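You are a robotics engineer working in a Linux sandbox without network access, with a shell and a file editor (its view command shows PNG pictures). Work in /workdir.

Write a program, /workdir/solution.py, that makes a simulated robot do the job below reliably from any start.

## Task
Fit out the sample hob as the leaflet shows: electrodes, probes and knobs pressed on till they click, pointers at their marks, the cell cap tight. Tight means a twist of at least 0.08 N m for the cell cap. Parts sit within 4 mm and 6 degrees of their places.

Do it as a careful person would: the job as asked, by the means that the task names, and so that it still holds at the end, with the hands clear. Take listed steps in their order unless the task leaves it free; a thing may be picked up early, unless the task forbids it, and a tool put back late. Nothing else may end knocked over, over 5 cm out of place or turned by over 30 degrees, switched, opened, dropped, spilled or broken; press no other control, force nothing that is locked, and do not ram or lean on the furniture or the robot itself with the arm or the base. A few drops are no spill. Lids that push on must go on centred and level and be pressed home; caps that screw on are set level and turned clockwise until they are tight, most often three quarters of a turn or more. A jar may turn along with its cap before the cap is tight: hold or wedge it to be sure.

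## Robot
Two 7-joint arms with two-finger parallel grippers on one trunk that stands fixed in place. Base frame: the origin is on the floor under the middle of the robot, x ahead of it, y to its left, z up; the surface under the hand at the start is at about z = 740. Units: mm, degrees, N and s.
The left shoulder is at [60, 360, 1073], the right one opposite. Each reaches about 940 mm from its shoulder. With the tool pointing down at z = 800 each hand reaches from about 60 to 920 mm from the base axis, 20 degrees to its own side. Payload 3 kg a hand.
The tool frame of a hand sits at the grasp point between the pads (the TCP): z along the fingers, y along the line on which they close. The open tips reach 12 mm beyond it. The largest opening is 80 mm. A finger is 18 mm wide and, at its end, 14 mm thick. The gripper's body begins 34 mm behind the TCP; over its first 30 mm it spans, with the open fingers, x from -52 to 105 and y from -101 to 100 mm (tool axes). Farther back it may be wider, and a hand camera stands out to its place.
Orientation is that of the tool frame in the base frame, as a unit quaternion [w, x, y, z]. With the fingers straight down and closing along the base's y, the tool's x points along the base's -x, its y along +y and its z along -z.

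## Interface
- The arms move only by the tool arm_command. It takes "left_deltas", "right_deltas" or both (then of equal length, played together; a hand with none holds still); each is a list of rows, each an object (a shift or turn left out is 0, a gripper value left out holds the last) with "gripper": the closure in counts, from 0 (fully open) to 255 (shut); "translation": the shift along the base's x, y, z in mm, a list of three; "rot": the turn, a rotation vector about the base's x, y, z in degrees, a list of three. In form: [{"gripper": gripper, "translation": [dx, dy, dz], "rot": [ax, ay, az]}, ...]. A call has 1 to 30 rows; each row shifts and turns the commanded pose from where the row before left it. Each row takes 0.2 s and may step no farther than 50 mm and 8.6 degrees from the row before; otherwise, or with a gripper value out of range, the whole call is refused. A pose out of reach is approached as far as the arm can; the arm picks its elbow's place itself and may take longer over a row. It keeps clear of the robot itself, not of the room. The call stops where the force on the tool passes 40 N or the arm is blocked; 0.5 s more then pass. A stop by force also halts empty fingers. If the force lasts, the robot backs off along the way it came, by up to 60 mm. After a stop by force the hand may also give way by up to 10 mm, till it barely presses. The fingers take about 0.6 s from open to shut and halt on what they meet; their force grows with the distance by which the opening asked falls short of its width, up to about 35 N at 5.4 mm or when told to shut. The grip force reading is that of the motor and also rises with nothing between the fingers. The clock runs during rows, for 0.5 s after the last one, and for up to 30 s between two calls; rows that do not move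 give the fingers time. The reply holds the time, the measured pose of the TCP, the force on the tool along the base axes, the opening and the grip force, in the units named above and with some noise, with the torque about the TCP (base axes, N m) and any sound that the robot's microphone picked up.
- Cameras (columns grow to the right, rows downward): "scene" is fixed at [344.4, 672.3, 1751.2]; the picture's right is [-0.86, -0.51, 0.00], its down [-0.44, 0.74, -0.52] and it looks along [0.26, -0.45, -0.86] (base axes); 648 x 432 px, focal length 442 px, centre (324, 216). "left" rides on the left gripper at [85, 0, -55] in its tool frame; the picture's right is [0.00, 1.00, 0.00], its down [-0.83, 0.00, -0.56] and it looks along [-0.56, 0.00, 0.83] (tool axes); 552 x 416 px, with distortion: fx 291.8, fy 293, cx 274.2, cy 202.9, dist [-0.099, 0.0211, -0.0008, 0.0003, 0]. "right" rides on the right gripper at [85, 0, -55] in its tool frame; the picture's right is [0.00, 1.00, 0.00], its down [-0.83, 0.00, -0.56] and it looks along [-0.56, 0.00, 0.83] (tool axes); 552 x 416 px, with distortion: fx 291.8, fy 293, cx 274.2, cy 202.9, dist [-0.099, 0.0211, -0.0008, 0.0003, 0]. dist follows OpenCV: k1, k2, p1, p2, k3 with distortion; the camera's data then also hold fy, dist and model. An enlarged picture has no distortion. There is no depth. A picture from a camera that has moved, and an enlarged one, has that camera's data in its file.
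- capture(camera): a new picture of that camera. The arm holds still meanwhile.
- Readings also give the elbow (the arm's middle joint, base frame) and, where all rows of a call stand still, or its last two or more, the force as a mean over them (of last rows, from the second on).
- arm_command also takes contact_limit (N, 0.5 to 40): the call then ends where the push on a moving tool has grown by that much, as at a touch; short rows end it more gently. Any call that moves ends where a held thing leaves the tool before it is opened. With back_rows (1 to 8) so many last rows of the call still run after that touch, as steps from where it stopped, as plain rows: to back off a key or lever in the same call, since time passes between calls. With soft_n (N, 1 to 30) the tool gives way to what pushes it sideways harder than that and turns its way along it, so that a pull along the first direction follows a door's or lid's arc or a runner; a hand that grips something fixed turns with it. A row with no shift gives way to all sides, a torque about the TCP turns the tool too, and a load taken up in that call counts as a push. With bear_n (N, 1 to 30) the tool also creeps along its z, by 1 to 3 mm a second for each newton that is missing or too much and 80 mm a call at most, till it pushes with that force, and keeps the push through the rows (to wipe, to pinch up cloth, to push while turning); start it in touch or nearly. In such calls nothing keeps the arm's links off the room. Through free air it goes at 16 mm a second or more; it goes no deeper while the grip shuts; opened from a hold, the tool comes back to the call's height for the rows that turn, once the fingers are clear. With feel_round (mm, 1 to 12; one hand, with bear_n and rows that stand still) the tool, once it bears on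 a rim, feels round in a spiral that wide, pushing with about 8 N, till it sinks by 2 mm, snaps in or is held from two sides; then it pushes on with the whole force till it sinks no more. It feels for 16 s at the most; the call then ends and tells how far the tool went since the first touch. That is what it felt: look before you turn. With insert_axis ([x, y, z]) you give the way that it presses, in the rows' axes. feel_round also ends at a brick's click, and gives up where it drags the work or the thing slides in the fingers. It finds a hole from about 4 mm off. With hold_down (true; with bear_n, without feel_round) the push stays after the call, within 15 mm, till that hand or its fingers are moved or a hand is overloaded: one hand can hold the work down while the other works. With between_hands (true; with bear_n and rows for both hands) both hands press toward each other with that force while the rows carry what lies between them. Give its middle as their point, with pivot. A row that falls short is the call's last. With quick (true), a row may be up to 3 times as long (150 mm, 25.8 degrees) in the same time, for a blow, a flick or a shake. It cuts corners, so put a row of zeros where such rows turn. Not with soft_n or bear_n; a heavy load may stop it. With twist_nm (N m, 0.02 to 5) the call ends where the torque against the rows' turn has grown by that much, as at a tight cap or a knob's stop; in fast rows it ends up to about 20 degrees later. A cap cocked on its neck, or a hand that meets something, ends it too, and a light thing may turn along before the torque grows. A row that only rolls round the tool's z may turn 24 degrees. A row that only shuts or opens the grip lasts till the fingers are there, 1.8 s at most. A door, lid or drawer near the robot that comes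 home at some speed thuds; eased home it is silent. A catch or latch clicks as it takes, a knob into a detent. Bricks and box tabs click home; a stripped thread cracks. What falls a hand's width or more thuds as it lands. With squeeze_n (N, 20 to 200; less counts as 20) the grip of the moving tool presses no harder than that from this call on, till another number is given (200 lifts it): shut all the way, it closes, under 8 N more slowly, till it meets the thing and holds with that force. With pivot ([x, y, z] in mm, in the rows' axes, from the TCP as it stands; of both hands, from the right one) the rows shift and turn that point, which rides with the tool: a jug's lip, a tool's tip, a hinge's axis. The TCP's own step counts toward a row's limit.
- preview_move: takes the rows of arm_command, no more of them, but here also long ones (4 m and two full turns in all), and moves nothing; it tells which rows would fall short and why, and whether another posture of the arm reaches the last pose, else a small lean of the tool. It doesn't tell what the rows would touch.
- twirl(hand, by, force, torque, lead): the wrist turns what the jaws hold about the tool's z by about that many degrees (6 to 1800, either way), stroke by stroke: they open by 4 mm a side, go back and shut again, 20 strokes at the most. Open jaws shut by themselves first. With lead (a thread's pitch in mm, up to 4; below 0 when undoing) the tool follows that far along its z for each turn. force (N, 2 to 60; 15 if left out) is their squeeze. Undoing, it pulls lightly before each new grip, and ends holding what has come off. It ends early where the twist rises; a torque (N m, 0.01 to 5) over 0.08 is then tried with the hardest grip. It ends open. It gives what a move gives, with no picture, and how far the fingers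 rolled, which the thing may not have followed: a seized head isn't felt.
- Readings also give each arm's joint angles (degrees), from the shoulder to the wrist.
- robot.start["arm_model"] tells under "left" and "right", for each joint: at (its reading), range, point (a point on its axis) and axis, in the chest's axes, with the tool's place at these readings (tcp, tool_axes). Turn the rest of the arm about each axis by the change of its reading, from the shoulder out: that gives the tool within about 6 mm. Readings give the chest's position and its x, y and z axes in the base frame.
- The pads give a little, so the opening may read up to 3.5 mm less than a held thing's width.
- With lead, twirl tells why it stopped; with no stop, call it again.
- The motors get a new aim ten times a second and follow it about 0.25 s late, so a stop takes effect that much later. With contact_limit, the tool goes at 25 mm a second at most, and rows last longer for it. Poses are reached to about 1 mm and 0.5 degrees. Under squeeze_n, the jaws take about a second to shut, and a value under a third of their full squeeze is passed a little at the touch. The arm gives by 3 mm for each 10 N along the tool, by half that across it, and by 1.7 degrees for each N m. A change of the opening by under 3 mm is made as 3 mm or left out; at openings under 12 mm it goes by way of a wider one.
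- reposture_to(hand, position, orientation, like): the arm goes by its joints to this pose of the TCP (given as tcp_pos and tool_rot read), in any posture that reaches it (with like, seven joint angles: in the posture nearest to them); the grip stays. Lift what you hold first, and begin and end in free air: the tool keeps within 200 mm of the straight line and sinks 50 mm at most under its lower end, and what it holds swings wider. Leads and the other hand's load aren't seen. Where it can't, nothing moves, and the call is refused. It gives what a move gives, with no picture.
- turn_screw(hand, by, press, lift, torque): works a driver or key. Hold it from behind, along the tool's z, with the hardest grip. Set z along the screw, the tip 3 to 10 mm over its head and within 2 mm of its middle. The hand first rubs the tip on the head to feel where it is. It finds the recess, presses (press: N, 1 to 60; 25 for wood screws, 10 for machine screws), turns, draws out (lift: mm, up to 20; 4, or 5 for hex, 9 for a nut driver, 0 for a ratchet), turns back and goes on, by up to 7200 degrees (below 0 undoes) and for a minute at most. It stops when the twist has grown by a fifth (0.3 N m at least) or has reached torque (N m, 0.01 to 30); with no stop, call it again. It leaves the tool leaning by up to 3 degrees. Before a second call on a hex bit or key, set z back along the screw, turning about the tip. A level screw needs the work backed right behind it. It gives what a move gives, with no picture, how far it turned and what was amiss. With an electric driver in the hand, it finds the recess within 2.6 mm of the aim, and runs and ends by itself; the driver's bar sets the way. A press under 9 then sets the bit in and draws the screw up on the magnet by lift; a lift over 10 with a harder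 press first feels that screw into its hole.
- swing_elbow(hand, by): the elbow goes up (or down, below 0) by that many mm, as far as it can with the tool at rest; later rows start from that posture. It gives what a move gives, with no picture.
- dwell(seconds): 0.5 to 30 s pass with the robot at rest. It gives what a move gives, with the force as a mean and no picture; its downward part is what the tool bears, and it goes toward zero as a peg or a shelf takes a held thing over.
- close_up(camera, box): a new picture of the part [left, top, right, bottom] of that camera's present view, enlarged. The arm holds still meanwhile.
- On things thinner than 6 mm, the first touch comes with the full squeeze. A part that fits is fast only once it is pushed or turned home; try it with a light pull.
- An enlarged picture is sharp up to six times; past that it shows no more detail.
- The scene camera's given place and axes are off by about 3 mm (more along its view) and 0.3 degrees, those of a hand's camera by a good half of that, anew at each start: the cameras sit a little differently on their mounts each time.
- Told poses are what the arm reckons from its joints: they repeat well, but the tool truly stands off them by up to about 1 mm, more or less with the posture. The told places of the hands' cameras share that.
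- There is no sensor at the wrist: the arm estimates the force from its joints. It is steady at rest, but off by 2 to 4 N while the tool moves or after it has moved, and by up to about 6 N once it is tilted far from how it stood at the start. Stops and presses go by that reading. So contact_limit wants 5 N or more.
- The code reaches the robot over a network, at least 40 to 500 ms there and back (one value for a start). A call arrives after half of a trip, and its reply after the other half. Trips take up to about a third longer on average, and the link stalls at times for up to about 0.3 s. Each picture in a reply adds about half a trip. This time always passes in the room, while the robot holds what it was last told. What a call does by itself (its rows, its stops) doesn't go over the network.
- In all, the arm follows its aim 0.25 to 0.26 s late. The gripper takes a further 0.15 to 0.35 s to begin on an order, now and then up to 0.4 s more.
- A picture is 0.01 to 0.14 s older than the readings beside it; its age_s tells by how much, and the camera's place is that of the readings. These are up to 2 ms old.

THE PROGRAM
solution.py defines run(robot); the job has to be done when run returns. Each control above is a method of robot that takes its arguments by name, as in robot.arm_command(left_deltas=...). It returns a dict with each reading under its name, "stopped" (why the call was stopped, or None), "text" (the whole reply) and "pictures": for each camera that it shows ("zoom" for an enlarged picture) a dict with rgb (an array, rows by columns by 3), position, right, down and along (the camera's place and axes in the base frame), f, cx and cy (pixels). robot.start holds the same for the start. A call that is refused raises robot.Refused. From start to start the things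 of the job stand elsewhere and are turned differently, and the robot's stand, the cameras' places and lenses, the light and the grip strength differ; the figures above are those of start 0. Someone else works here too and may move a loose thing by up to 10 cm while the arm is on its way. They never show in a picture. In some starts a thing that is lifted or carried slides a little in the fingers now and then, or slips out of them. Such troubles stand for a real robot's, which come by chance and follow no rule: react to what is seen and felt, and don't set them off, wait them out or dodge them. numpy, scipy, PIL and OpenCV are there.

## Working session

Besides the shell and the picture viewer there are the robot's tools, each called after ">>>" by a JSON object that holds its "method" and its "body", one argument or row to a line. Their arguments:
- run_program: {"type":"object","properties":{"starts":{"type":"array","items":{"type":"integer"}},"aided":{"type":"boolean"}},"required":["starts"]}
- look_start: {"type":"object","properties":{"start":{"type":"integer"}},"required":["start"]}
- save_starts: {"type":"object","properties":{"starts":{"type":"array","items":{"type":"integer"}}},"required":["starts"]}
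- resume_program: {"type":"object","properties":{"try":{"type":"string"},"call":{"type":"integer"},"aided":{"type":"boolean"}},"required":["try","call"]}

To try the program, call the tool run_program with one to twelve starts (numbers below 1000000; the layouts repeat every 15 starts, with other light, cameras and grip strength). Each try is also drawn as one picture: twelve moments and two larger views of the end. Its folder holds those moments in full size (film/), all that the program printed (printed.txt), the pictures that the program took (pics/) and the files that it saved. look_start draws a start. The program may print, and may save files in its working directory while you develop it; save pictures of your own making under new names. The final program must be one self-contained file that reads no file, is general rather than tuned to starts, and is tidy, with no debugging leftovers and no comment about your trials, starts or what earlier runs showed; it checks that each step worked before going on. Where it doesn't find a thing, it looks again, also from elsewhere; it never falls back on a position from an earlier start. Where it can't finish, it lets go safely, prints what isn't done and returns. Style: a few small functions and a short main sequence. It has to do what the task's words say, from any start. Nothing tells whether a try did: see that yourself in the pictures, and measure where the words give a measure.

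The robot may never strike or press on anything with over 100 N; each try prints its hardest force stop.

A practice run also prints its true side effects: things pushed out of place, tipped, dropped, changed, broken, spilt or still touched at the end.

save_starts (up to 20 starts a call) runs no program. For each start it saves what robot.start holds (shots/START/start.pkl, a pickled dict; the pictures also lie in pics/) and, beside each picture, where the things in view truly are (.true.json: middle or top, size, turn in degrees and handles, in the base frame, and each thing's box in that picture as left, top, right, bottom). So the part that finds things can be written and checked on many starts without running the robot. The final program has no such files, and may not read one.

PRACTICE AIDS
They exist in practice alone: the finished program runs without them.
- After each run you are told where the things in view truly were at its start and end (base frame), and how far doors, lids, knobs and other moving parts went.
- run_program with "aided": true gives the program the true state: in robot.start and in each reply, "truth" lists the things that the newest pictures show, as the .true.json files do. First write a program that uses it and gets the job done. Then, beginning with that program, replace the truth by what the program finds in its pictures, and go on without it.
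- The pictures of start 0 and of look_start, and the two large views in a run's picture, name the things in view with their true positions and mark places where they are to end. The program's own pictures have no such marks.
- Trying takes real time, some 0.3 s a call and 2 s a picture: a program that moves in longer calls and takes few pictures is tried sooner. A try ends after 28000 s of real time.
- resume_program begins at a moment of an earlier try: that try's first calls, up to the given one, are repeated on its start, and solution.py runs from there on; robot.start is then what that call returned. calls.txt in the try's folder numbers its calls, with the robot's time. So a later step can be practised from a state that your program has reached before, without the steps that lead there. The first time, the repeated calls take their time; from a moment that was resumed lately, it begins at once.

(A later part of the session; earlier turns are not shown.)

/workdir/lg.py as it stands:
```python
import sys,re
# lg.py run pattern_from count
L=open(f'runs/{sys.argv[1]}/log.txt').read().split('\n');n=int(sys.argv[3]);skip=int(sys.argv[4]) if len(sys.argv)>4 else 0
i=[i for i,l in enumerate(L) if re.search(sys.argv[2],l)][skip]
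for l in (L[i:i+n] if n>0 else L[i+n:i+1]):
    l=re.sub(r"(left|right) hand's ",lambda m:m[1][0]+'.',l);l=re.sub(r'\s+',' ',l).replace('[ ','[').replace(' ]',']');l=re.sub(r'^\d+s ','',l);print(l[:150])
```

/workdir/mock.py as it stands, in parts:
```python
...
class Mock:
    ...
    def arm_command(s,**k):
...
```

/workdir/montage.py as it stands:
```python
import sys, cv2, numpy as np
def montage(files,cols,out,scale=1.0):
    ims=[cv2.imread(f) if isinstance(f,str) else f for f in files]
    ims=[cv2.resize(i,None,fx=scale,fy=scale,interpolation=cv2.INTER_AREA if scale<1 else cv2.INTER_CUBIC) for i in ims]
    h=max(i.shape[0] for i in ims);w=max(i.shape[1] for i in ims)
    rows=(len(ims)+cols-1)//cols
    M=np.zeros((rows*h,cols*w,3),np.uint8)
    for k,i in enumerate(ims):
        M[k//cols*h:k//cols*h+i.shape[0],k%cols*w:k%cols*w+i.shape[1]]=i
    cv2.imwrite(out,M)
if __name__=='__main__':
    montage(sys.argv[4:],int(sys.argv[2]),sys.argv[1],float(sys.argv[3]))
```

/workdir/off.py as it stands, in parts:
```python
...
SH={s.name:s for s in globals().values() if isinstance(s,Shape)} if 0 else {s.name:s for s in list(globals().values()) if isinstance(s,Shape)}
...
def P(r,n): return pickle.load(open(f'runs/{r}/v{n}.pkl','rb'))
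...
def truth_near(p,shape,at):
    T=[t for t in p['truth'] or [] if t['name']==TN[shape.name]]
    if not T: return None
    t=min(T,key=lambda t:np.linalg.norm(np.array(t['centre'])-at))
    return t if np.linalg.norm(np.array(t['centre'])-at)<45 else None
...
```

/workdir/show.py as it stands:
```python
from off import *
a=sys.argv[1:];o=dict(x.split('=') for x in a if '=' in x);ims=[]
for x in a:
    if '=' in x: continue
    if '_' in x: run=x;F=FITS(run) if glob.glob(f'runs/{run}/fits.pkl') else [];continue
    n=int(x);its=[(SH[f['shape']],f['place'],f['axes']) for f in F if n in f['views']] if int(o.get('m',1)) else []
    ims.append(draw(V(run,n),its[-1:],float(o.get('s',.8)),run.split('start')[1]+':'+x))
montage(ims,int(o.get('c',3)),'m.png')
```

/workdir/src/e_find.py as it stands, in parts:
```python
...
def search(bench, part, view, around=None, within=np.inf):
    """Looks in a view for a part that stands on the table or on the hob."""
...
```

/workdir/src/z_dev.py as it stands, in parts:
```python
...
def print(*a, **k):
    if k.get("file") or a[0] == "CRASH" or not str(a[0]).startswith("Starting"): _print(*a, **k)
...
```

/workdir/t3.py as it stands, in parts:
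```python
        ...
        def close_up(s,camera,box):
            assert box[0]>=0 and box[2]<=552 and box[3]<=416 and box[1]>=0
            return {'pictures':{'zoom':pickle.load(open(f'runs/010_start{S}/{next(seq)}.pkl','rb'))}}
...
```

```bash
cd /workdir && python lg.py 019_start51 "SETBACK r" -8; grep -n "^33[0-9] " runs/019_start51/moves.txt | cut -c1-170; echo; python lg.py 019_start52 "SETBACK r" -7; grep -n "^34[6-9] \|^35[0-3] " runs/019_start52/moves.txt | cut -c1-170; echo; python lg.py 019_start56 "PLAN right hand's flame probe" 24;  grep -n "^9[6-9] \|^10[0-9] \|^11[0-9] " runs/019_start56/moves.txt | cut -c1-150
```

```text
c317 p79 DOWN l.knob seal 0.36 entry 21.0 [-0. -0.8 0.4 0.1 0.1 0.2] [-0.9 0.1 -0.6]
c321 p80 SEAT l.knob seal [0.4 -1. -0.] 0.8 [0.4 -0.9 0.2] 0.17 0.79 0
c324 p81 LOC r.knob seal [-1.7 1. 0.] 0.82
c324 p81 PLAN r.knob seal [593.9 -390.1 740.] 0.0 [593.9 -390.1 753.3 44.7 0. 0.] 58
c328 p82 HELD r.knob seal [-0.4 -0.8 -0.5] [-0. 1.3 -0.] 0.86 ray -0.19 open 38.3 15.3
c331 p83 HELD r.knob seal [0. -0.3 0.] [0.1 0. -0.] 0.81 ray 0.3 open 38.2 14.0
c333 p83 DOWN r.knob seal -0.17 entry 21.0 [-0.2 0.5 -0.2 0. 0.1 -0.] [-0.3 0.8 3.]
c334 p83 ! stopped in row 1 (right hand): the force on the tool passed its limit at 40 N (the readings are from after the stop); the commanded pose is
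c334 p83 SETBACK r.knob seal stopped in row 1 (right hand): the force on the tool passed its limit at 40 N (the readings are from after the stop); the
247:330 580 arm_com right 15  [686.   25.3 845.5] [-0.2 -0.5  1.2] 38.2 14.0 [ 44  49 -16  80  16  52 -21] 
248:332 581 arm_com right 1  [685.6  25.  838.4] [0.3 0.2 2.4] 38.2 14.3 [ 44  50 -16  80  16  52 -21] 
249:333 584 arm_com right 15 6 [685.2  26.  810.7] [-0.3  0.8  3. ] 39.8 23.0 [ 43  53 -15  79  16  49 -21] 
250:334 585 arm_com right 1  [685.1  25.7 810.7] [0.4 0.8 1.8] 47.8 0.1 [ 43  53 -15  79  16  49 -21] STOP
251:335 586 arm_com right 3  [685.1  25.9 810.9] [0.4 0.9 1.8] 47.8 0.0 [ 43  53 -15  79  16  49 -21] 
252:336 587 arm_com right 1  [685.1  25.9 810.9] [0.4 0.8 1.8] 59.8 0.0 [ 43  53 -15  79  16  49 -21] 
253:337 588 arm_com right 3  [685.3  25.9 855.9] [0.5 0.3 0.9] 59.8 0.1 [ 43  48 -16  80  15  52 -21] 
254:338 594 arm_com right 25  [ 678.7   21.2 1009.5] [ 0.  -0.3  0.9] 79.8 0.0 [  18   25   15  103  -12   28 -173] 

c338 p85 PLAN r.knob [613.5 -138.6 740.] 0.2 [613.5 -138.6 757.5 51.4 0. 0.] 48
c342 p86 HELD r.knob [-0.2 1.8 -0.3] [-0.4 0.1 0.] 0.83 ray 1.03 open 34.8 25.3
c345 p87 HELD r.knob [-0.1 -0.3 -0.3] [0.1 -0. -0.] 0.87 ray 1.12 open 34.8 25.4
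c347 p87 DOWN r.knob 5.84 entry 14.0 [0. -0. 5.8 0. 0.2 -0.4] [0.1 1.6 1.5]
c348 p87 PRESS [685.8 25.6 823.5 60. 0.9 -0.2] [-7.2 -1.9 22.1] False
c349 p87 ! heard: snap
c349 p87 ! stopped in row 13 (right hand): the force on the tool passed its limit at 42 N (the readings are from after the stop); the commanded pose i
c349 p87 SETBACK r.knob stopped in row 13 (right hand): the force on the tool passed its limit at 42 N (the readings are from after the stop); the com
258:346 647 arm_com right 1  [685.8  25.2 842.2] [ 0.1 -0.1  1.4] 34.8 25.3 [ 40  49 -10  79  10  52 -34] 
259:347 650 arm_com right 12 6 [685.6  25.1 828.2] [0.1 1.6 1.5] 34.8 24.5 [ 40  51 -10  79  10  51 -33] STOP
260:348 654 arm_com right 16 27 [685.8  25.6 823.5] [-7.2 -1.9 22.1] 34.8 25.5 [ 40  51 -10  79  10  50 -33] 
261:349 657 arm_com right 16 34 [685.6  26.  821.3] [-4.8 -0.6  6. ] 34.8 24.8 [ 39  51 -10  79  10  50 -33] STOP
262:350 658 arm_com right 3  [685.6  26.  821.3] [-5.7 -3.2  6.5] 34.8 24.5 [ 39  51 -10  79  10  50 -33] 
263:351 660 arm_com right 1  [685.7  26.6 836.5] [0.3 2.1 2.2] 34.8 25.2 [ 39  50 -10  79   9  51 -33] 
264:352 663 arm_com right 8  [ 581.3 -140.7  775.3] [1.1 2.3 1.5] 34.8 25.2 [ 34  33 -10 122  12  25 -46] 
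265:353 666 arm_com right 7 6 [ 581.5 -141.6  756.6] [-0.1  0.9  3.2] 34.8 25.2 [ 33  36  -9 121  13  23 -46] STOP

c87 p23 PLAN r.flame probe [586. 49.2 746.] 9.34 [586.7 49.2 781.9 -0. -10. 0.] 23
c93 p24 HELD r.flame probe [0.7 -0. -3.9] [-0. -0. 0.] 0.25 ray 3.25 open 10.0 26.9
c95 p24 DOWN r.flame probe 8.8 entry 10 [0.4 0.1 8.8 0.1 -0.1 0.] [-0.6 -0.7 1.5]
c96 p24 ! stopped in row 2 (right hand): the force on the tool passed its limit at 40 N (the readings are from after the stop); the commanded pose is 
c96 p24 FELT [5.2 -0.9 6.1 0.1 0.1 0.5] [0.2 0.8 1.9] s are from after the stop
c98 p25 HELD r.flame probe [0.9 -0. -4.9] [0. 0. -0.] 0.23 ray 4.05 open 10.1 26.5
c100 p25 DOWN r.flame probe -1.3 entry 10 [-0.3 -0.3 -1.3 -0.3 0.1 0.2] [-1.1 -0.2 1.6]
c101 p25 PRESS [788.5 -22.3 833.8 179.8 10.8 0.3] [-4.5 -3.4 21.3] False
c102 p25 PRESS [790.1 -22.3 821.9 179.9 11.3 0.6] [-2.1 -3.4 27.3] False
c102 p25 SETBACK r.flame probe the r.flame probe doesn't click
c106 p26 HELD r.flame probe [-1.3 0. 7.4] [-0. -0. -0.] 0.18 ray -6.3 open 10.4 26.7
c108 p26 DOWN r.flame probe -1.4 entry 22.41 [0.2 0.2 -1.4 0. -0.1 0.1] [0.5 -1.7 1.4]
c112 p27 LOC r.flame probe [0.5 -2.2 0.] 0.21
c112 p27 LOST r.flame probe can't measure the r.flame probe
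c112 p27 SETBACK r.flame probe can't find the r.flame probe
c117 p28 LOC r.flame probe [2.1 2.6 -0.] 0.26
c117 p28 LOST r.flame probe can't measure the r.flame probe
c117 p28 SETBACK r.flame probe can't find the r.flame probe
c122 p29 LOC r.flame probe [1.9 2.7 -0.] 0.23
c122 p29 LOST r.flame probe can't measure the r.flame probe
c122 p29 SETBACK r.flame probe can't find the r.flame probe
c125 p29 GAVE UP r.flame probe
c127 p30 LOC r.electrode [0.9 1.6 -0.] 0.71
c127 p30 PLAN r.electrode [587. 4.6 746.] 9.67 [585.6 4.6 782.8 180. 20. 0.] 23
71:96 214 arm_com right 2  [791.4 -23.6 842. ] [0.2 0.8 1.9] 10.1 27.1 [  22   60    5   62  -11   49 -149] STOP
72:97 216 arm_com right 5  [786.3 -22.8 859.2] [-1.6 -1.7  0.7] 10.1 26.5 [  22   57    6   64  -12   51 -149] 
73:99 218 arm_com right 1  [786.4 -22.5 852.9] [-1.7 -1.6  1.1] 10.1 27.1 [  22   58    6   64  -12   50 -149] 
74:100 221 arm_com right 11 6 [785.9 -23.  834.6] [-1.1 -0.2  1.6] 10.0 27.2 [  22   59    6   64  -12   48 -148] STOP
75:101 225 arm_com right 16 27 [788.5 -22.3 833.8] [-4.5 -3.4 21.3] 10.1 27.0 [  22   60    6   63  -12   48 -148] 
76:102 229 arm_com right 16 34 [790.1 -22.3 821.9] [-2.1 -3.4 27.3] 10.3 27.3 [  22   61    6   63  -12   46 -148] 
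77:103 230 arm_com right 3  [790.2 -22.2 821.9] [-2.5 -4.1 27.6] 10.2 26.7 [  22   61    6   62  -12   47 -148] 
78:104 231 arm_com right 1  [789.6 -22.4 821.9] [6.3 0.5 6.3] 10.1 26.5 [  22   61    6   63  -13   47 -148] 
79:105 234 arm_com right 11  [581.6  48.  814.3] [-1.5 -1.3  0.6] 10.4 26.7 [  33   38    6  106  -19   30 -127] 
80:107 235 arm_com right 1  [585.1  49.9 810.2] [-0.1 -0.8  0.6] 10.4 27.1 [  34   39    5  106  -20   29 -126] 
81:108 239 arm_com right 15 6 [585.5  49.3 780.6] [ 0.5 -1.7  1.4] 10.4 26.9 [  34   42    5  104  -20   26 -126] 
82:109 240 arm_com right 1  [585.5  49.2 780.6] [ 0.6 -1.8  1.5] 20.4 0.1 [  34   42    5  104  -20   26 -126] 
83:110 242 arm_com right 2  [585.2  48.9 810. ] [-1.7 -1.8  0. ] 20.4 0.1 [  33   39    6  106  -20   29 -126] 
84:111 243 arm_com right 4  [573.   48.5 856.4] [-1.  -0.6  1.3] 79.4 0.1 [  34   32    6  109  -18   32 -127] 
85:113 245 arm_com right 3  [573.   48.5 856.3] [-0.9 -0.6  1.3] 79.4 0.1 [  34   32    6  109  -18   32 -127] 
86:114 246 arm_com right 1  [573.   48.5 856.3] [-0.9 -0.6  1.3] 79.4 0.1 [  34   32    6  109  -18   32 -127] 
87:115 247 arm_com right 3  [572.7  48.9 901.1] [ 0.3 -1.   0.4] 79.4 0.0 [  32   27    8  109  -16   37 -129] 
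88:116 249 arm_com right 3  [572.2  49.4 855.5] [0.6 0.2 0.1] 79.4 0.0 [  33   32    7  109  -18   32 -127] 
89:118 251 arm_com right 3  [572.2  49.3 855.6] [0.6 0.3 0.1] 79.4 0.1 [  33   32    7  109  -18   32 -127] 
90:119 252 arm_com right 1  [572.2  49.3 855.6] [0.5 0.2 0.1] 79.4 0.1 [  33   32    7  109  -18   32 -127] 
```

```bash
cd /workdir && python show.py 019_start56 23 24 25 26 27 28 c=3 s=.8; grep -a "c96 p24\|c334 p83" runs/019_start56/log.txt runs/019_start51/log.txt | cut -c1-330;  grep -n "^8[5-9] \|^9[0-6] " runs/019_start56/moves.txt | cut -c1-150; sed -n '93,104p' runs/019_start56/calls.txt | cut -c1-420
```

```text
runs/019_start56/log.txt:214s c96 p24   ! stopped in row 2 (right hand): the force on the tool passed its limit at 40 N (the readings are from after the stop); the commanded pose is now the measured one
runs/019_start56/log.txt:214s c96 p24 FELT [ 5.2 -0.9  6.1  0.1  0.1  0.5] [0.2 0.8 1.9] s are from after the stop
runs/019_start51/log.txt:179s c96 p24   ! heard: snap
runs/019_start51/log.txt:179s c96 p24 PRESS [786.9 -21.8 835.9 180.2  10.2   0.7] [-5.7 -2.2 18.7] True
runs/019_start51/log.txt:585s c334 p83   ! stopped in row 1 (right hand): the force on the tool passed its limit at 40 N (the readings are from after the stop); the commanded pose is now the measured one
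runs/019_start51/log.txt:585s c334 p83 SETBACK right hand's knob seal stopped in row 1 (right hand): the force on the tool passed its limit at 40 N (the readings are from after the stop); the commanded pose is now the measured one
62:85 187 arm_com left 10  [619.4 559.6 980.2] [ 1.  -1.3 -0.6] 80.0 0.0 [ -29   14   10  115   -3   52 -163] 
63:86 190 arm_com right 12  [599.5  47.5 855.1] [-0.5 -0.6  0.1] 80.0 0.0 [ 52  44 -20  88  23  61  23] 
64:88 192 arm_com right 2  [586.6  48.9 810.9] [ 1.2 -1.2  0.3] 22.8 0.1 [ 53  47 -20  90  25  56  22] 
65:89 194 arm_com right 3 6 [586.8  49.2 782.1] [-0.2 -1.6  0. ] 22.8 0.1 [ 52  50 -19  89  26  54  21] 
66:90 196 arm_com right 1  [586.8  49.1 782. ] [-0.2 -1.6 -0.1] 10.0 27.0 [ 52  50 -19  89  26  54  21] 
67:91 197 arm_com right 2  [586.8  49.1 801.4] [-0.6 -0.8  0.4] 10.0 26.9 [ 53  48 -20  90  25  56  22] 
68:92 203 arm_com right 28  [786.7 -22.2 860.4] [-0.3 -0.5  0.2] 10.0 26.9 [  23   57    5   64  -10   50 -149] 
69:94 204 arm_com right 1  [786.4 -22.2 851.7] [-1.9 -0.2  0.5] 10.0 27.1 [  22   58    5   64  -11   50 -150] 
70:95 207 arm_com right 10 6 [786.6 -22.6 844.7] [-0.6 -0.7  1.5] 10.0 27.2 [  22   58    5   64  -11   50 -149] STOP
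71:96 214 arm_com right 2  [791.4 -23.6 842. ] [0.2 0.8 1.9] 10.1 27.1 [  22   60    5   62  -11   49 -149] STOP
93 203.3 s close_up
94 204.5 s arm_command
95 207.0 s arm_command
96 214.5 s arm_command
97 216.4 s arm_command
98 216.6 s close_up
99 217.7 s arm_command
100 220.9 s arm_command
101 224.8 s arm_command
102 228.8 s arm_command
103 230.1 s arm_command
104 231.0 s arm_command
```

View /workdir/m.png

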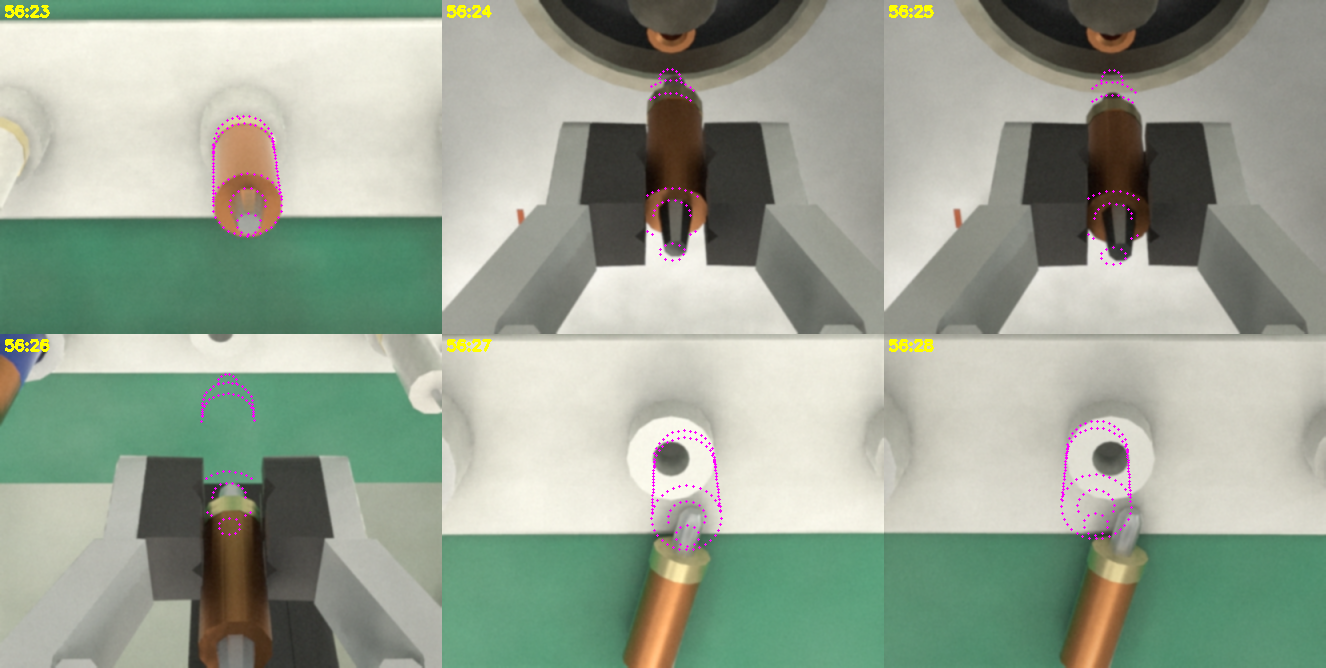

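```bash
cd /workdir && cat > t10.py <<'E'
from off import *
import re
for d in sorted(glob.glob('runs/019_start*')):
    run=d[5:];L=open(d+'/log.txt').read().split('\n')
    for i,l in enumerate(L):
        m=re.match(r"\d+s c\d+ p(\d+) HELD (\w+) hand's (flame probe|electrode) \[(.*?)\] \[.*?\] ([\d.]+)",l)
        if m:
            p=P(run,int(m[1]));sh=SH[m[3]];t=truth_near(p,sh,p['pose'][:3])
            dn=[x for x in L[i+1:i+4] if 'DOWN' in x]
            dn=re.search(r'(probe|electrode) (-?[\d.]+)',dn[0])[2] if dn else ''
            print(run[-2:],m[2][0],m[3][:5],'dz',m[4].split()[2],'q',m[5],'tcp',p['pose'][[0,1,2,4]],t and (np.array(t['centre'])-p['pose'][:3],t['tilt']),'down',dn)
E
python t10.py | sed 's/  */ /g;s/array//'; grep -a FELT runs/019*/log.txt | cut -c1-140
```

```text
45 l flame dz -1. q 0.73 tcp [788.5 222.8 856.9 -0.1] (([ -0.5, -0.8, -11.9]), 0) down 6.9
45 l elect dz -1. q 0.73 tcp [831.5 223. 858.4 0.3] (([ 0.5, -1. , -12.4]), 0) down 2.3
45 r flame dz -0.5 q 0.23 tcp [787.1 -19.6 858.5 10.2] None down 10.9
45 r flame dz 0. q 0.21 tcp [788. -20.6 857.6 10.1] None down 8.9
45 r flame dz -1. q 0.23 tcp [788.3 -21. 857.3 10.6] None down 8.9
45 r elect dz 0.5 q 0.29 tcp [830.2 -20.4 858.8 19.3] None down 2.4
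46 l flame dz -1. q 0.29 tcp [788.2 223. 857.8 0. ] (([ -0.2, 0. , -11.8]), 0) down 7.3
46 l elect dz -0.5 q 0.71 tcp [831.4 223.4 857.9 -0.2] (([ 0.6, -0.4, -11.9]), 0) down 2.0
46 r flame dz -1.5 q 0.21 tcp [787.2 -23.3 859.4 10.2] None down 5.9
46 r elect dz 1.9 q 0.18 tcp [830.6 -22.4 860.7 19.5] None down 4.5
47 l flame dz -0.5 q 0.36 tcp [788.3 223. 857.6 0. ] (([ -0.3, -1. , -12.6]), 0) down 7.8
47 l elect dz -0.5 q 0.28 tcp [831.2 222.5 856.9 0.3] (([ -0.2, -0.5, -11.9]), 0) down 1.8
47 r flame dz 3.5 q 0.25 tcp [790.2 -21.5 859.5 9.8] None down 9.6
47 r flame dz 3.5 q 0.26 tcp [790.2 -22.1 859. 9.4] None down 9.4
47 r elect dz -0.9 q 0.12 tcp [832.8 -22.7 860.2 19.2] None down 1.6
48 l flame dz -0.5 q 0.71 tcp [789.1 220. 858.1 0. ] (([ -0.1, 1. , -12.1]), 0) down 7.9
48 l elect dz -1. q 0.62 tcp [831.6 220.1 858.9 -0.2] (([ 0.4, 0.9, -12.9]), 0) down 2.51
48 r flame dz -1.5 q 0.24 tcp [788.9 -23.9 858.5 10.1] None down 7.9
48 r elect dz -0.5 q 0.24 tcp [829.9 -23.8 859.7 19.8] None down 2.3
50 l flame dz 0. q 0.6 tcp [788.1 221.9 857.7 -0.1] (([ -0.1, 0.1, -12.7]), 0) down 5.6
50 l elect dz -0.5 q 0.45 tcp [832. 221.7 858.2 0.1] (([ 0. , 0.3, -13.2]), 1) down 2.2
50 r flame dz 0.5 q 0.26 tcp [789.4 -19.3 860.2 9.9] None down 8.6
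50 r elect dz 0. q 0.3 tcp [831.3 -20.7 860.8 19.5] None down 2.3
51 l flame dz -1. q 0.58 tcp [789.9 222.1 858.5 0.2] (([ -0.9, -0.1, -12.5]), 0) down 9.8
51 l elect dz -0.5 q 0.64 tcp [832.5 221.6 859.2 -0.3] (([ -0.5, 0.4, -13.2]), 0) down 1.2
51 r flame dz 2.5 q 0.29 tcp [788.1 -21. 859.8 10. ] None down 8.9
51 r elect dz -1.4 q 0.35 tcp [832.1 -22.1 860.8 19.2] None down 1.4
52 l flame dz 0. q 0.38 tcp [787.7 222.7 857.4 0.2] (([ 0.3, -0.7, -12.4]), 0) down 7.8
52 l elect dz 0. q 0.65 tcp [831.6 223.3 858.9 0.2] (([ 0.4, -0.3, -12.9]), 0) down 1.8
52 r flame dz -2. q 0.15 tcp [787.7 -20.3 860.1 9.9] None down 8.7
52 r elect dz -0.5 q 0.21 tcp [829.3 -20.8 860.8 19.2] None down 0.9
53 l flame dz -1. q 0.63 tcp [787.8 222.6 859.1 0.2] (([ 1.2, 0.4, -13.1]), 0) down 7.7
53 l elect dz -0.5 q 0.57 tcp [832.3 221.4 859.4 0.1] (([ -0.3, -0.4, -13.4]), 0) down 1.4
53 r flame dz 2.5 q 0.23 tcp [789.5 -21.3 859. 10.1] None down 9.6
53 r elect dz -0.9 q 0.25 tcp [831.3 -23.4 860.9 19.2] None down 1.8
55 l flame dz -1. q 0.41 tcp [788.5 221.2 858.2 0.5] (([ -0.5, 0.8, -13.2]), 0) down 7.4
55 l elect dz -1. q 0.5 tcp [833.4 221.1 858.4 0.2] (([ -0.4, 0.9, -13.4]), 0) down 2.2
55 r flame dz -2. q 0.24 tcp [786.8 -22.3 858. 10.1] None down 7.3
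55 r elect dz -0.9 q 0.35 tcp [828.8 -23.3 858.6 19.9] None down 2.6
56 l flame dz -1. q 0.55 tcp [789. 222.1 859.5 0.3] (([ 0. , -0.1, -13.5]), 0) down 7.2
56 l elect dz 0.5 q 0.39 tcp [832.9 221.5 858.6 0.1] (([ 0.1, -0.5, -14.6]), 0) down 7.7
56 r flame dz -3.9 q 0.25 tcp [786.7 -22.2 860.4 10.1] None down 8.8
56 r flame dz -4.9 q 0.23 tcp [786.3 -22.8 859.2 10. ] None down -1.3
56 r flame dz 7.4 q 0.18 tcp [581.6 48. 814.3 9.3] None down -1.4
56 r elect dz -1.4 q 0.33 tcp [828.4 -22. 859.9 20.2] None down 1.4
58 l flame dz -0.5 q 0.43 tcp [789.1 222. 859.1 0.2] (([ -0.1, 0. , -13.1]), 0) down 8.5
58 l elect dz -0.5 q 0.72 tcp [832.9 222.1 859.5 0. ] (([ -0.9, -0.1, -13.5]), 0) down 1.8
58 r flame dz 2. q 0.36 tcp [789.6 -21.2 860.4 10.2] None down 8.9
58 r elect dz -0.5 q 0.55 tcp [832.4 -23.1 862. 19.3] None down 1.9
runs/019_start45/log.txt:139s c69 p20 FELT [ 2.6 -0.   2.8 -0.4 -0.2 -0.2] [-4.9  0.5  8.6] 
runs/019_start45/log.txt:205s c101 p26 FELT [ 1.9 -3.2  5.1  0.5  0.1  1.2] [0.2 0.7 1.5]  or is held from two side
runs/019_start45/log.txt:219s c106 p27 FELT [-0.9 -3.1  4.8 -0.6  0.6  1.1] [0.7 1.  1.9]  or is held from two side
runs/019_start45/log.txt:236s c111 p28 FELT [-0.9  0.4  3.5 -0.2 -0.2 -2. ] [ 1.8 -2.6  0.3]  or is held from two side
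runs/019_start46/log.txt:145s c75 p22 FELT [-0.2 -0.5  1.4  0.3  0.2  0.2] [ 5.  -0.3  6.8] 
runs/019_start46/log.txt:215s c109 p28 FELT [-1.5  2.5  2.3 -0.3  0.1 -1. ] [-1.1 -2.2  1.7]  or is held from two side
runs/019_start47/log.txt:153s c72 p21 FELT [ 0.8 -0.3  1.7  1.1  0.1  0.1] [5.6 1.2 6.2] 
runs/019_start47/log.txt:217s c104 p27 FELT [-3.9  0.4  4.6  0.1  0.1 -0.9] [-0.8  0.5  2.4]  or is held from two side
runs/019_start47/log.txt:232s c109 p28 FELT [-3.4  0.8  3.1 -0.2  0.2 -0.9] [-2.  -1.3  0.7]  or is held from two side
runs/019_start48/log.txt:129s c72 p21 FELT [ 1.8 -0.4  0.4  0.2 -0.4  0.6] [ 1.9 -1.2  0.3]  or is held from two side
runs/019_start48/log.txt:196s c103 p27 FELT [2.1 1.5 2.2 1.3 0.2 0.2] [-2.8 -1.9  8.9] 
runs/019_start50/log.txt:127s c63 p18 FELT [ 1.4 -0.3  0.9 -1.2  0.1 -0.1] [2.5 0.9 8.9] 
runs/019_start50/log.txt:185s c95 p24 FELT [-1.6 -1.6  3.6  0.   0.2 -0.3] [-0.1  0.4  2.6]  or is held from two side
runs/019_start51/log.txt:118s c63 p18 FELT [-2.   0.8  3.8  0.  -0.2 -0.6] [-0.9  0.   2.3]  or is held from two side
runs/019_start51/log.txt:175s c95 p24 FELT [-2.7 -0.6  4.3  0.1 -0.1  0.8] [-0.2  1.4  3.3]  or is held from two side
runs/019_start52/log.txt:122s c63 p18 FELT [-0.4  0.3  0.1 -0.4 -0.  -0.2] [ 1.2 -0.7  2.1]  or is held from two side
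runs/019_start52/log.txt:187s c94 p24 FELT [-0.4 -2.3  2.3  0.3  0.2  0.5] [1.  4.9 4. ]  or is held from two side
runs/019_start53/log.txt:131s c63 p18 FELT [ 3.7 -0.4 -2.2 -0.3 -0.1  0.1] [0.9 1.6 0.4]  or is held from two side
runs/019_start53/log.txt:191s c94 p24 FELT [-3.   1.3  3.7  0.   0.1 -0.8] [-1.4  0.7  1.4]  or is held from two side
runs/019_start55/log.txt:133s c72 p21 FELT [-1.6  1.   2.9 -0.5 -0.5 -1. ] [ 0.7 -1.9  2.3]  or is held from two side
runs/019_start55/log.txt:197s c104 p27 FELT [ 0.2  2.8  3.8  0.5 -0.3 -1.2] [-0.5 -4.5 -0.2]  or is held from two side
runs/019_start56/log.txt:131s c63 p18 FELT [-2.3  1.4  1.7 -0.6 -0.  -1.1] [ 1.6 -2.6  0.3]  or is held from two side
runs/019_start56/log.txt:174s c79 p21 FELT [ 1.5  0.1 -0.3 -0.9 -0.   0.2] [-4.2  2.7  7.2] 
runs/019_start56/log.txt:214s c96 p24 FELT [ 5.2 -0.9  6.1  0.1  0.1  0.5] [0.2 0.8 1.9] s are from after the stop
runs/019_start58/log.txt:138s c63 p18 FELT [ 1.5 -0.7  1.3  0.5  0.2  0.3] [-5.4  6.8 10. ] 
runs/019_start58/log.txt:209s c95 p24 FELT [ 0.1 -2.   4.2  0.1  0.5  0.8] [ 2.6  1.2 -0.1]  or is held from two side
```

```bash
cd /workdir && grep -a "DOWN.*\(probe\|electrode\)" runs/016*/log.txt | sed 's/runs.016_start//;s/.log.txt//;s/  */ /g' | cut -c1-120 | head -40; grep -ao "('\(flame probe\|burner electrode\)', \[[^]]*\]" runs/019*/log.txt | sed 's/.*start//;s/.log.txt//' | awk '{printf "%s | ",$0} END{print ""}' | cut -c1-1800; grep -n "^6[0-5] \|^7[5-9] " runs/019_start58/moves.txt | cut -c1-150
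```

```text
0:140s c66 p20 DOWN flame probe (left hand) 4.69 entry 0 [ 0.4 0.2 4.7 0.5 0.2 -0.1] [0.4 1.2 0.1]
0:167s c82 p24 DOWN electrode (left hand) 1.1 entry 0 [ 0.2 -0.1 1.1 0.2 -0. -0. ] [-0.6 -1.3 2. ]
0:201s c99 p28 DOWN flame probe (right hand) 4.6 entry 0 [0.4 1. 4.6 0.1 0.2 0.3] [2.4 2.2 1.5]
0:228s c115 p32 DOWN electrode (right hand) 8.37 entry 0 [ 2.5 0.3 8.4 0. 0.4 -0.1] [ 5.7 2. -1.5]
0:234s c119 p33 DOWN electrode (right hand) 13.46 entry 7.5 [ 2. -0.9 13.5 -0.3 0. -0. ] [ 1.7 0.7 -0.6]
0:239s c123 p34 DOWN electrode (right hand) 12.56 entry 8.9 [ 1. -0.1 12.6 0.4 0.1 0.4] [ 6.1 0.7 -0.5]
0:245s c127 p35 DOWN electrode (right hand) 5.39 entry 8.9 [1. 0.4 5.4 0. 0.4 0.4] [ 1.7 1.4 -0.1]
1:148s c69 p21 DOWN flame probe (left hand) 5.38 entry 0 [ 0.1 -0.4 5.4 0.1 0. -0.2] [1.9 0.8 0.2]
1:177s c85 p25 DOWN electrode (left hand) 1.0 entry 0 [ 0.2 -0.3 1. -0.3 -0.1 0.1] [-1. 2.1 -0.1]
1:210s c102 p29 DOWN flame probe (right hand) 3.97 entry 0 [ 1.4 0.4 4. -0.2 0. -0.2] [1.7 1.5 2.2]
1:239s c118 p33 DOWN electrode (right hand) 7.35 entry 0 [2.1 1.1 7.4 0.1 0.5 0.6] [1. 1.5 3.6]
1:244s c122 p34 DOWN electrode (right hand) 7.22 entry 1.27 [ 1.6 1.2 7.2 0. 0. -0.1] [2.6 1.6 3.4]
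1:249s c126 p35 DOWN electrode (right hand) 6.09 entry 2.32 [ 0.3 1.2 6.1 -0.2 0.2 0. ] [3.9 2.6 3.9]
1:255s c130 p36 DOWN electrode (right hand) 7.49 entry 0 [ 1.7 -0.2 7.5 -0.1 0.3 -0.1] [0.9 1.3 4.1]
1:260s c134 p37 DOWN electrode (right hand) 5.89 entry 0 [ 1.2 0.8 5.9 -0.1 -0.2 0. ] [4.5 2.7 3.2]
12:140s c69 p21 DOWN flame probe (left hand) 5.76 entry 0 [ 0.8 -0.5 5.8 0. 0.4 -0. ] [ 2.2 -0.4 0.7]
12:166s c85 p25 DOWN electrode (left hand) 13.76 entry 0 [ 3.8 6.1 13.8 0.2 0.5 0.4] [ 0.1 1.9 -0.1]
12:171s c89 p26 DOWN electrode (left hand) 20.76 entry 23.1 [ 1.1 -0. 20.8 -0.5 0.2 -0.1] [ 1.5 1.7 -0.1]
12:176s c93 p27 DOWN electrode (left hand) 22.46 entry 23.1 [ 0.5 -0.1 22.5 0.1 0.3 0.3] [-1.2 1.2 1.3]
12:182s c97 p28 DOWN electrode (left hand) 17.66 entry 23.1 [ 1.5 -0.5 17.7 0.2 0.2 0.3] [-0.6 1.6 1.2]
12:188s c101 p29 DOWN electrode (left hand) 21.06 entry 23.1 [ 0.6 -0.1 21.1 0.4 0.4 0.4] [ 3.3 2.5 -0.6]
12:193s c105 p30 DOWN electrode (left hand) 20.96 entry 23.1 [ 0.3 0.2 21. -0.1 0.1 -0.1] [0.1 2. 1.4]
12:225s c122 p34 DOWN flame probe (right hand) 3.04 entry 0 [ 0.8 0.4 3. -0.4 0.4 -0.4] [2.5 0.6 2.6]
13:116s c60 p18 DOWN flame probe (left hand) 4.94 entry 0 [ 1.1 -0.4 4.9 -0.2 0. -0.1] [-0.7 0.1 2.2]
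13:142s c76 p22 DOWN electrode (left hand) 10.84 entry 0 [ 3.9 3.4 10.8 0.2 0.4 0.5] [3.7 0.4 2.5]
13:146s c80 p23 DOWN electrode (left hand) 16.54 entry 7.88 [ 0.4 -0.3 16.5 -0.1 0. 0.2] [ 0.7 -1.2 3.1]
13:151s c84 p24 DOWN electrode (left hand) 16.54 entry 7.88 [-1. -0.1 16.5 0.1 -0.1 -0.1] [-2.6 2.5 5.3]
13:156s c88 p25 DOWN electrode (left hand) 16.54 entry 7.88 [ 1.6 -0.4 16.5 -0.4 0.1 0.2] [0.5 0.2 3.4]
13:160s c92 p26 DOWN electrode (left hand) 16.44 entry 7.88 [-0.3 -0.9 16.4 -0.2 0.1 -0.3] [-0.5 -1. 2.9]
13:165s c96 p27 DOWN electrode (left hand) 16.34 entry 7.88 [ 0.3 1. 16.3 -0.1 -0.1 0.1] [0.3 0.7 0.8]
13:196s c113 p31 DOWN flame probe (right hand) 2.92 entry 0 [ 0.8 0.8 2.9 0.1 -0.2 -0.2] [-0.1 -0.9 1.1]
13:222s c129 p35 DOWN electrode (right hand) 8.59 entry 0 [ 2.1 1.1 8.6 -0.3 0.2 0.2] [ 0.7 -1.5 0.7]
13:226s c133 p36 DOWN electrode (right hand) 7.83 entry 1.07 [ 1.7 -0.8 7.8 -0.1 0.4 -0.1] [ 1.7 -0.9 -0.1]
13:231s c137 p37 DOWN electrode (right hand) 3.86 entry 0 [-0.1 0.2 3.9 0.1 -0.2 0.3] [ 0.1 -0.7 2.1]
2:148s c69 p21 DOWN flame probe (left hand) 5.15 entry 0 [ 0.2 -0.3 5.1 0.1 -0.4 0.1] [ 1.5 -0.8 -0.1]
2:175s c85 p25 DOWN electrode (left hand) 1.0 entry 0 [ 0. -0.1 1. 0.1 -0.1 -0.1] [-1.7 -1.8 0.7]
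2:209s c102 p29 DOWN flame probe (right hand) 4.15 entry 0 [1.4 0. 4.2 0.4 0. 0.1] [-3.4 -2. 2.5]
2:236s c118 p33 DOWN electrode (right hand) 7.27 entry 0 [ 2.4 -0.3 7.3 0.1 0.2 0.2] [ 0.4 -0.6 -1.9]
2:243s c122 p34 DOWN electrode (right hand) 10.87 entry 11.95 [ 0.6 -0.7 10.9 0. 0.6 0.1] [ 3. -0.3 0.4]
2:249s c126 p35 DOWN electrode (right hand) 6.56 entry 11.95 [ 0.1 0.3 6.6 -0. 0.1 0.2] [1.2 0. 0.1]
45:('burner electrode', [832.0, 222.0, 822.0] | 45:('flame probe', [789.0, 222.0, 822.0] | 46:('burner electrode', [832.0, 222.0, 822.0] | 46:('flame probe', [789.0, 222.0, 821.0] | 47:('burner electrode', [832.0, 222.0, 822.0] | 47:('flame probe', [789.0, 222.0, 822.0] | 48:('burner electrode', [832.0, 222.0, 822.0] | 48:('flame probe', [789.0, 222.0, 822.0] | 49:('burner electrode', [588.0, 195.0, 767.0] | 49:('flame probe', [588.0, 150.0, 767.0] | 50:('burner electrode', [831.0, 222.0, 822.0] | 50:('flame probe', [789.0, 222.0, 822.0] | 51:('burner electrode', [832.0, 222.0, 822.0] | 51:('flame probe', [788.0, 222.0, 822.0] | 52:('burner electrode', [832.0, 222.0, 822.0] | 52:('flame probe', [789.0, 222.0, 822.0] | 53:('burner electrode', [832.0, 222.0, 822.0] | 53:('flame probe', [789.0, 222.0, 822.0] | 55:('burner electrode', [832.0, 222.0, 822.0] | 55:('flame probe', [789.0, 222.0, 822.0] | 56:('burner electrode', [831.0, 222.0, 822.0] | 56:('flame probe', [788.0, 222.0, 822.0] | 58:('burner electrode', [832.0, 222.0, 822.0] | 58:('flame probe', [789.0, 222.0, 822.0] | 
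42:61 119 arm_com left 1  [788.  222.  850.2] [-1.4  2.6  2.4] 10.1 41.1 [   1   51   14   76  -13   55 -164] 
43:62 121 arm_com left 10 6 [789.4 221.9 843.3] [-3.1  0.8  1.3] 10.1 41.4 [   1   51   13   76  -13   54 -163] STOP
44:63 138 arm_com left 2  [790.3 221.2 836.1] [-5.4  6.8 10. ] 10.1 41.6 [   1   52   14   75  -14   54 -162] 
45:64 142 arm_com left 16 27 [792.5 221.  831.6] [-7.   8.6 27.7] 10.1 41.0 [   1   53   14   75  -14   53 -162] 
46:65 145 arm_com left 1  [792.4 221.2 831.9] [-0.4  0.8  1.1] 19.8 0.1 [   1   53   14   76  -14   53 -162] 
54:75 161 arm_com left 12  [832.9 222.1 859.5] [ 0.  -1.  -2.2] 9.7 41.4 [   2   61   14   55  -14   65 -165] 
55:77 162 arm_com left 1  [831.6 221.4 849.7] [ 0.3  1.  -1.5] 9.7 40.6 [   2   62   14   56  -14   64 -165] 
56:78 165 arm_com left 10 6 [831.8 221.8 835.8] [-0.7  1.1 -0.3] 9.7 40.8 [   2   63   14   55  -14   63 -165] STOP
57:79 169 arm_com left 16 27 [832.1 221.7 834.7] [-2.3  0.7  1.4] 9.7 40.6 [   2   63   14   56  -14   63 -165] STOP
```

```bash
cd /workdir && cp solution.py sol_keep.py && cat > solution.py <<'E'
import numpy as np
def run(robot):
    r=robot.start
    print(r['left_tcp_pos'])
    r=robot.arm_command(left_deltas=[{'translation':[0,0,-3]},{},{},{}])
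    for i in range(24):
        r=robot.arm_command(left_deltas=[{'translation':[0,0,-1]},{},{},{},{}])
        print(r['left_tcp_pos'],r['left_wrist_force'],r['left_torque'],'snap' in r['text'],bool(r['stopped']))
        if 'snap' in r['text'] or r['stopped']: break
        if i in (2,5,8): robot.close_up(camera='left',box=[200,130,350,243])
E
```

```text
(no output)
```

>>> {"method": "resume_program", "body": {
  "try": "019_start58",
  "call": 61,
  "aided": true
}}

```text
start 58: the program ran to its end; ended at 150 s after 20 calls; force stops 0; side effects: hob probe0 is still touched; picture: runs/020_start58/film.png
truly, at the start (base frame, mm): drip pan middle [645.0, 430.0, 747.0], turned -90.0 degrees; flame ring middle [696.0, 577.0, 746.0], turned -86.0 degrees; centre cap middle [604.0, 261.0, 748.0], turned -91.0 degrees; pan support middle [817.0, 428.0, 769.0], turned -95.0 degrees; knob seal middle [583.0, 565.0, 743.0], turned -71.0 degrees; drip pan middle [677.0, -235.0, 747.0], turned -90.0 degrees; burner crown middle [851.0, -417.0, 753.0], turned -74.0 degrees; flame ring middle [707.0, -381.0, 746.0], turned -84.0 degrees; centre cap middle [587.0, -70.0, 748.0], turned -101.0 degrees; pan support middle [868.0, -240.0, 769.0], turned -87.0 degrees; knob seal middle [563.0, -404.0, 743.0], turned -94.0 degrees; igniter cell middle [588.0, 100.0, 769.0], turned -90.0 degrees; burner electrode middle [588.0, 195.0, 767.0], turned -90.0 degrees; flame probe middle [588.0, 150.0, 767.0], turned -90.0 degrees; pointer knob middle [612.0, 309.0, 751.0], turned -90.0 degrees; burner electrode middle [588.0, 5.0, 767.0], turned -90.0 degrees
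truly, at the end (base frame, mm): drip pan middle [645.0, 430.0, 747.0], turned -90.0 degrees; flame ring middle [696.0, 577.0, 746.0], turned -86.0 degrees; centre cap middle [604.0, 261.0, 748.0], turned -91.0 degrees; pan support middle [817.0, 428.0, 769.0], turned -95.0 degrees; knob seal middle [583.0, 565.0, 743.0], turned -71.0 degrees; drip pan middle [677.0, -235.0, 747.0], turned -90.0 degrees; burner crown middle [851.0, -417.0, 753.0], turned -74.0 degrees; flame ring middle [707.0, -381.0, 746.0], turned -84.0 degrees; centre cap middle [587.0, -70.0, 748.0], turned -101.0 degrees; pan support middle [868.0, -240.0, 769.0], turned -87.0 degrees; knob seal middle [563.0, -404.0, 743.0], turned -94.0 degrees; igniter cell middle [589.0, 101.0, 769.0], turned 105.0 degrees; burner electrode middle [588.0, 195.0, 767.0], turned -90.0 degrees; flame probe middle [789.0, 222.0, 821.0], turned -105.0 degrees; pointer knob middle [612.0, 309.0, 751.0], turned -90.0 degrees; burner electrode middle [588.0, 5.0, 767.0], turned -90.0 degrees
[788.1, 222.3, 850.3]
[788.3, 222.3, 846.6] [-1.5, 2.5, 2.8] [-0.21, -0.25, -0.01] False False
[788.4, 222.2, 845.5] [-1.7, 1.4, 2.4] [-0.16, -0.25, -0.07] False False
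[788.2, 222.3, 844.5] [-2.0, 1.8, 2.8] [-0.11, -0.43, 0.03] False False
[788.4, 222.1, 843.9] [-1.5, 1.3, 1.7] [-0.04, -0.27, 0.02] False False
[788.5, 221.9, 843.4] [-1.1, 0.8, 1.8] [-0.16, -0.37, -0.09] False False
[788.7, 221.8, 842.5] [-1.5, 0.7, 2.5] [0.02, -0.35, -0.07] False False
[788.6, 221.7, 842.1] [-2.2, 0.2, 3.9] [0.19, -0.26, -0.06] False False
[788.6, 221.7, 841.8] [-2.6, 0.5, 4.7] [0.2, -0.25, -0.05] False False
[788.5, 221.7, 841.3] [-3.7, 1.4, 6.7] [0.3, -0.23, -0.06] False False
[788.5, 221.7, 841.2] [-3.5, 0.7, 7.0] [0.25, -0.22, -0.07] False False
[788.6, 221.7, 841.0] [-4.2, 1.4, 8.6] [0.3, -0.18, -0.06] False False
[788.8, 221.7, 839.5] [-4.6, 1.3, 8.8] [0.12, -0.21, -0.01] False False
[788.8, 221.6, 839.1] [-4.9, 1.6, 10.5] [0.13, -0.21, -0.01] False False
[788.8, 221.6, 839.0] [-5.3, 2.3, 11.0] [0.2, -0.2, 0.01] False False
[788.7, 221.7, 838.8] [-5.8, 1.8, 12.1] [0.17, -0.17, -0.03] False False
[788.9, 221.7, 834.7] [-4.2, 1.5, 8.2] [-0.01, -0.35, 0.0] True False
```

```bash
cd /workdir && cat > solution.py <<'E'
import numpy as np
def run(robot):
    r=robot.start
    s='left' if r['left_tcp_pos'][2]<r['right_tcp_pos'][2] else 'right'
    k=s+'_deltas'
    r=robot.arm_command(**{k:[{'translation':[0,0,-3]}]*3+[{},{},{}]})
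    for i in range(30):
        r=robot.arm_command(**{k:[{'translation':[0,0,-1]},{},{},{},{}]})
        print(r[s+'_tcp_pos'],r[s+'_wrist_force'],'snap' in r['text'],bool(r['stopped']))
        if 'snap' in r['text'] or r['stopped']: break
    for i in range(14):
        r=robot.arm_command(**{k:[{'translation':[0,0,1]},{},{},{},{}]})
        print('up',r[s+'_tcp_pos'][2],r[s+'_wrist_force'][2],'pop' in r['text'],bool(r['stopped']))
        if 'pop' in r['text']:break
E
```

```text
(no output)
```

>>> {"method": "resume_program", "body": {
  "try": "019_start58",
  "call": 77
}}

```text
start 58: the program ran to its end; ended at 214 s after 29 calls; force stops 0; side effects: hob electrode0 is still touched; picture: runs/021_start58/film.png
truly, at the start (base frame, mm): drip pan middle [645.0, 430.0, 747.0], turned -90.0 degrees; flame ring middle [696.0, 577.0, 746.0], turned -86.0 degrees; centre cap middle [604.0, 261.0, 748.0], turned -91.0 degrees; pan support middle [817.0, 428.0, 769.0], turned -95.0 degrees; knob seal middle [583.0, 565.0, 743.0], turned -71.0 degrees; drip pan middle [677.0, -235.0, 747.0], turned -90.0 degrees; burner crown middle [851.0, -417.0, 753.0], turned -74.0 degrees; flame ring middle [707.0, -381.0, 746.0], turned -84.0 degrees; centre cap middle [587.0, -70.0, 748.0], turned -101.0 degrees; pan support middle [868.0, -240.0, 769.0], turned -87.0 degrees; knob seal middle [563.0, -404.0, 743.0], turned -94.0 degrees; igniter cell middle [588.0, 100.0, 769.0], turned -90.0 degrees; burner electrode middle [588.0, 195.0, 767.0], turned -90.0 degrees; flame probe middle [588.0, 150.0, 767.0], turned -90.0 degrees; pointer knob middle [612.0, 309.0, 751.0], turned -90.0 degrees; burner electrode middle [588.0, 5.0, 767.0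], turned -90.0 degrees
truly, at the end (base frame, mm): drip pan middle [645.0, 430.0, 747.0], turned -90.0 degrees; flame ring middle [696.0, 577.0, 746.0], turned -86.0 degrees; pan support middle [817.0, 428.0, 769.0], turned -95.0 degrees; knob seal middle [583.0, 565.0, 743.0], turned -71.0 degrees; drip pan middle [677.0, -235.0, 747.0], turned -90.0 degrees; burner crown middle [851.0, -417.0, 753.0], turned -74.0 degrees; flame ring middle [707.0, -381.0, 746.0], turned -84.0 degrees; centre cap middle [587.0, -70.0, 748.0], turned -101.0 degrees; pan support middle [868.0, -240.0, 769.0], turned -87.0 degrees; knob seal middle [563.0, -404.0, 743.0], turned -94.0 degrees; igniter cell middle [589.0, 101.0, 769.0], turned 105.0 degrees; burner electrode middle [832.0, 222.0, 822.0], turned -90.0 degrees; flame probe middle [789.0, 221.0, 822.0], turned -89.0 degrees; pointer knob middle [612.0, 309.0, 751.0], turned -90.0 degrees; burner electrode middle [588.0, 5.0, 767.0], turned -90.0 degrees; flame probe middle [588.0, 50.0, 767.0], turned -90.0 degrees
[831.6, 222.0, 839.8] [-1.7, 0.3, 1.1] False False
[831.7, 221.9, 838.7] [-1.6, 0.1, 1.5] False False
[831.6, 221.9, 837.7] [-1.7, 0.9, 1.9] False False
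[831.9, 221.6, 836.6] [-2.0, 0.8, 1.1] False False
[831.7, 221.6, 835.8] [-2.0, 1.2, 1.3] False False
[831.7, 221.6, 835.8] [-1.8, 1.4, 3.5] False False
[831.9, 221.5, 835.7] [-2.4, 1.4, 5.1] False False
[832.1, 221.5, 835.7] [-2.7, 1.4, 6.5] False False
[832.3, 221.5, 835.8] [-1.5, 1.4, 7.6] False False
[832.2, 221.5, 835.8] [-2.1, 1.3, 8.9] False False
[832.3, 221.5, 835.7] [-2.4, 1.4, 10.6] False False
[832.4, 221.4, 835.7] [-3.4, 1.5, 12.0] False False
[832.5, 221.4, 835.6] [-4.1, 1.8, 13.7] False False
[832.1, 221.5, 834.6] [-6.0, 2.3, 15.3] True False
up 834.6 13.9 False False
up 834.6 12.4 False False
up 834.6 10.8 False False
up 834.6 9.2 False False
up 834.6 7.7 False False
up 834.6 6.1 False False
up 834.6 4.5 False False
up 834.6 1.8 False False
up 834.6 -1.0 False False
up 834.6 -3.7 False False
up 834.6 -6.9 False False
up 834.6 -9.5 False False
up 834.6 -12.3 False False
up 834.6 -15.2 False False
```

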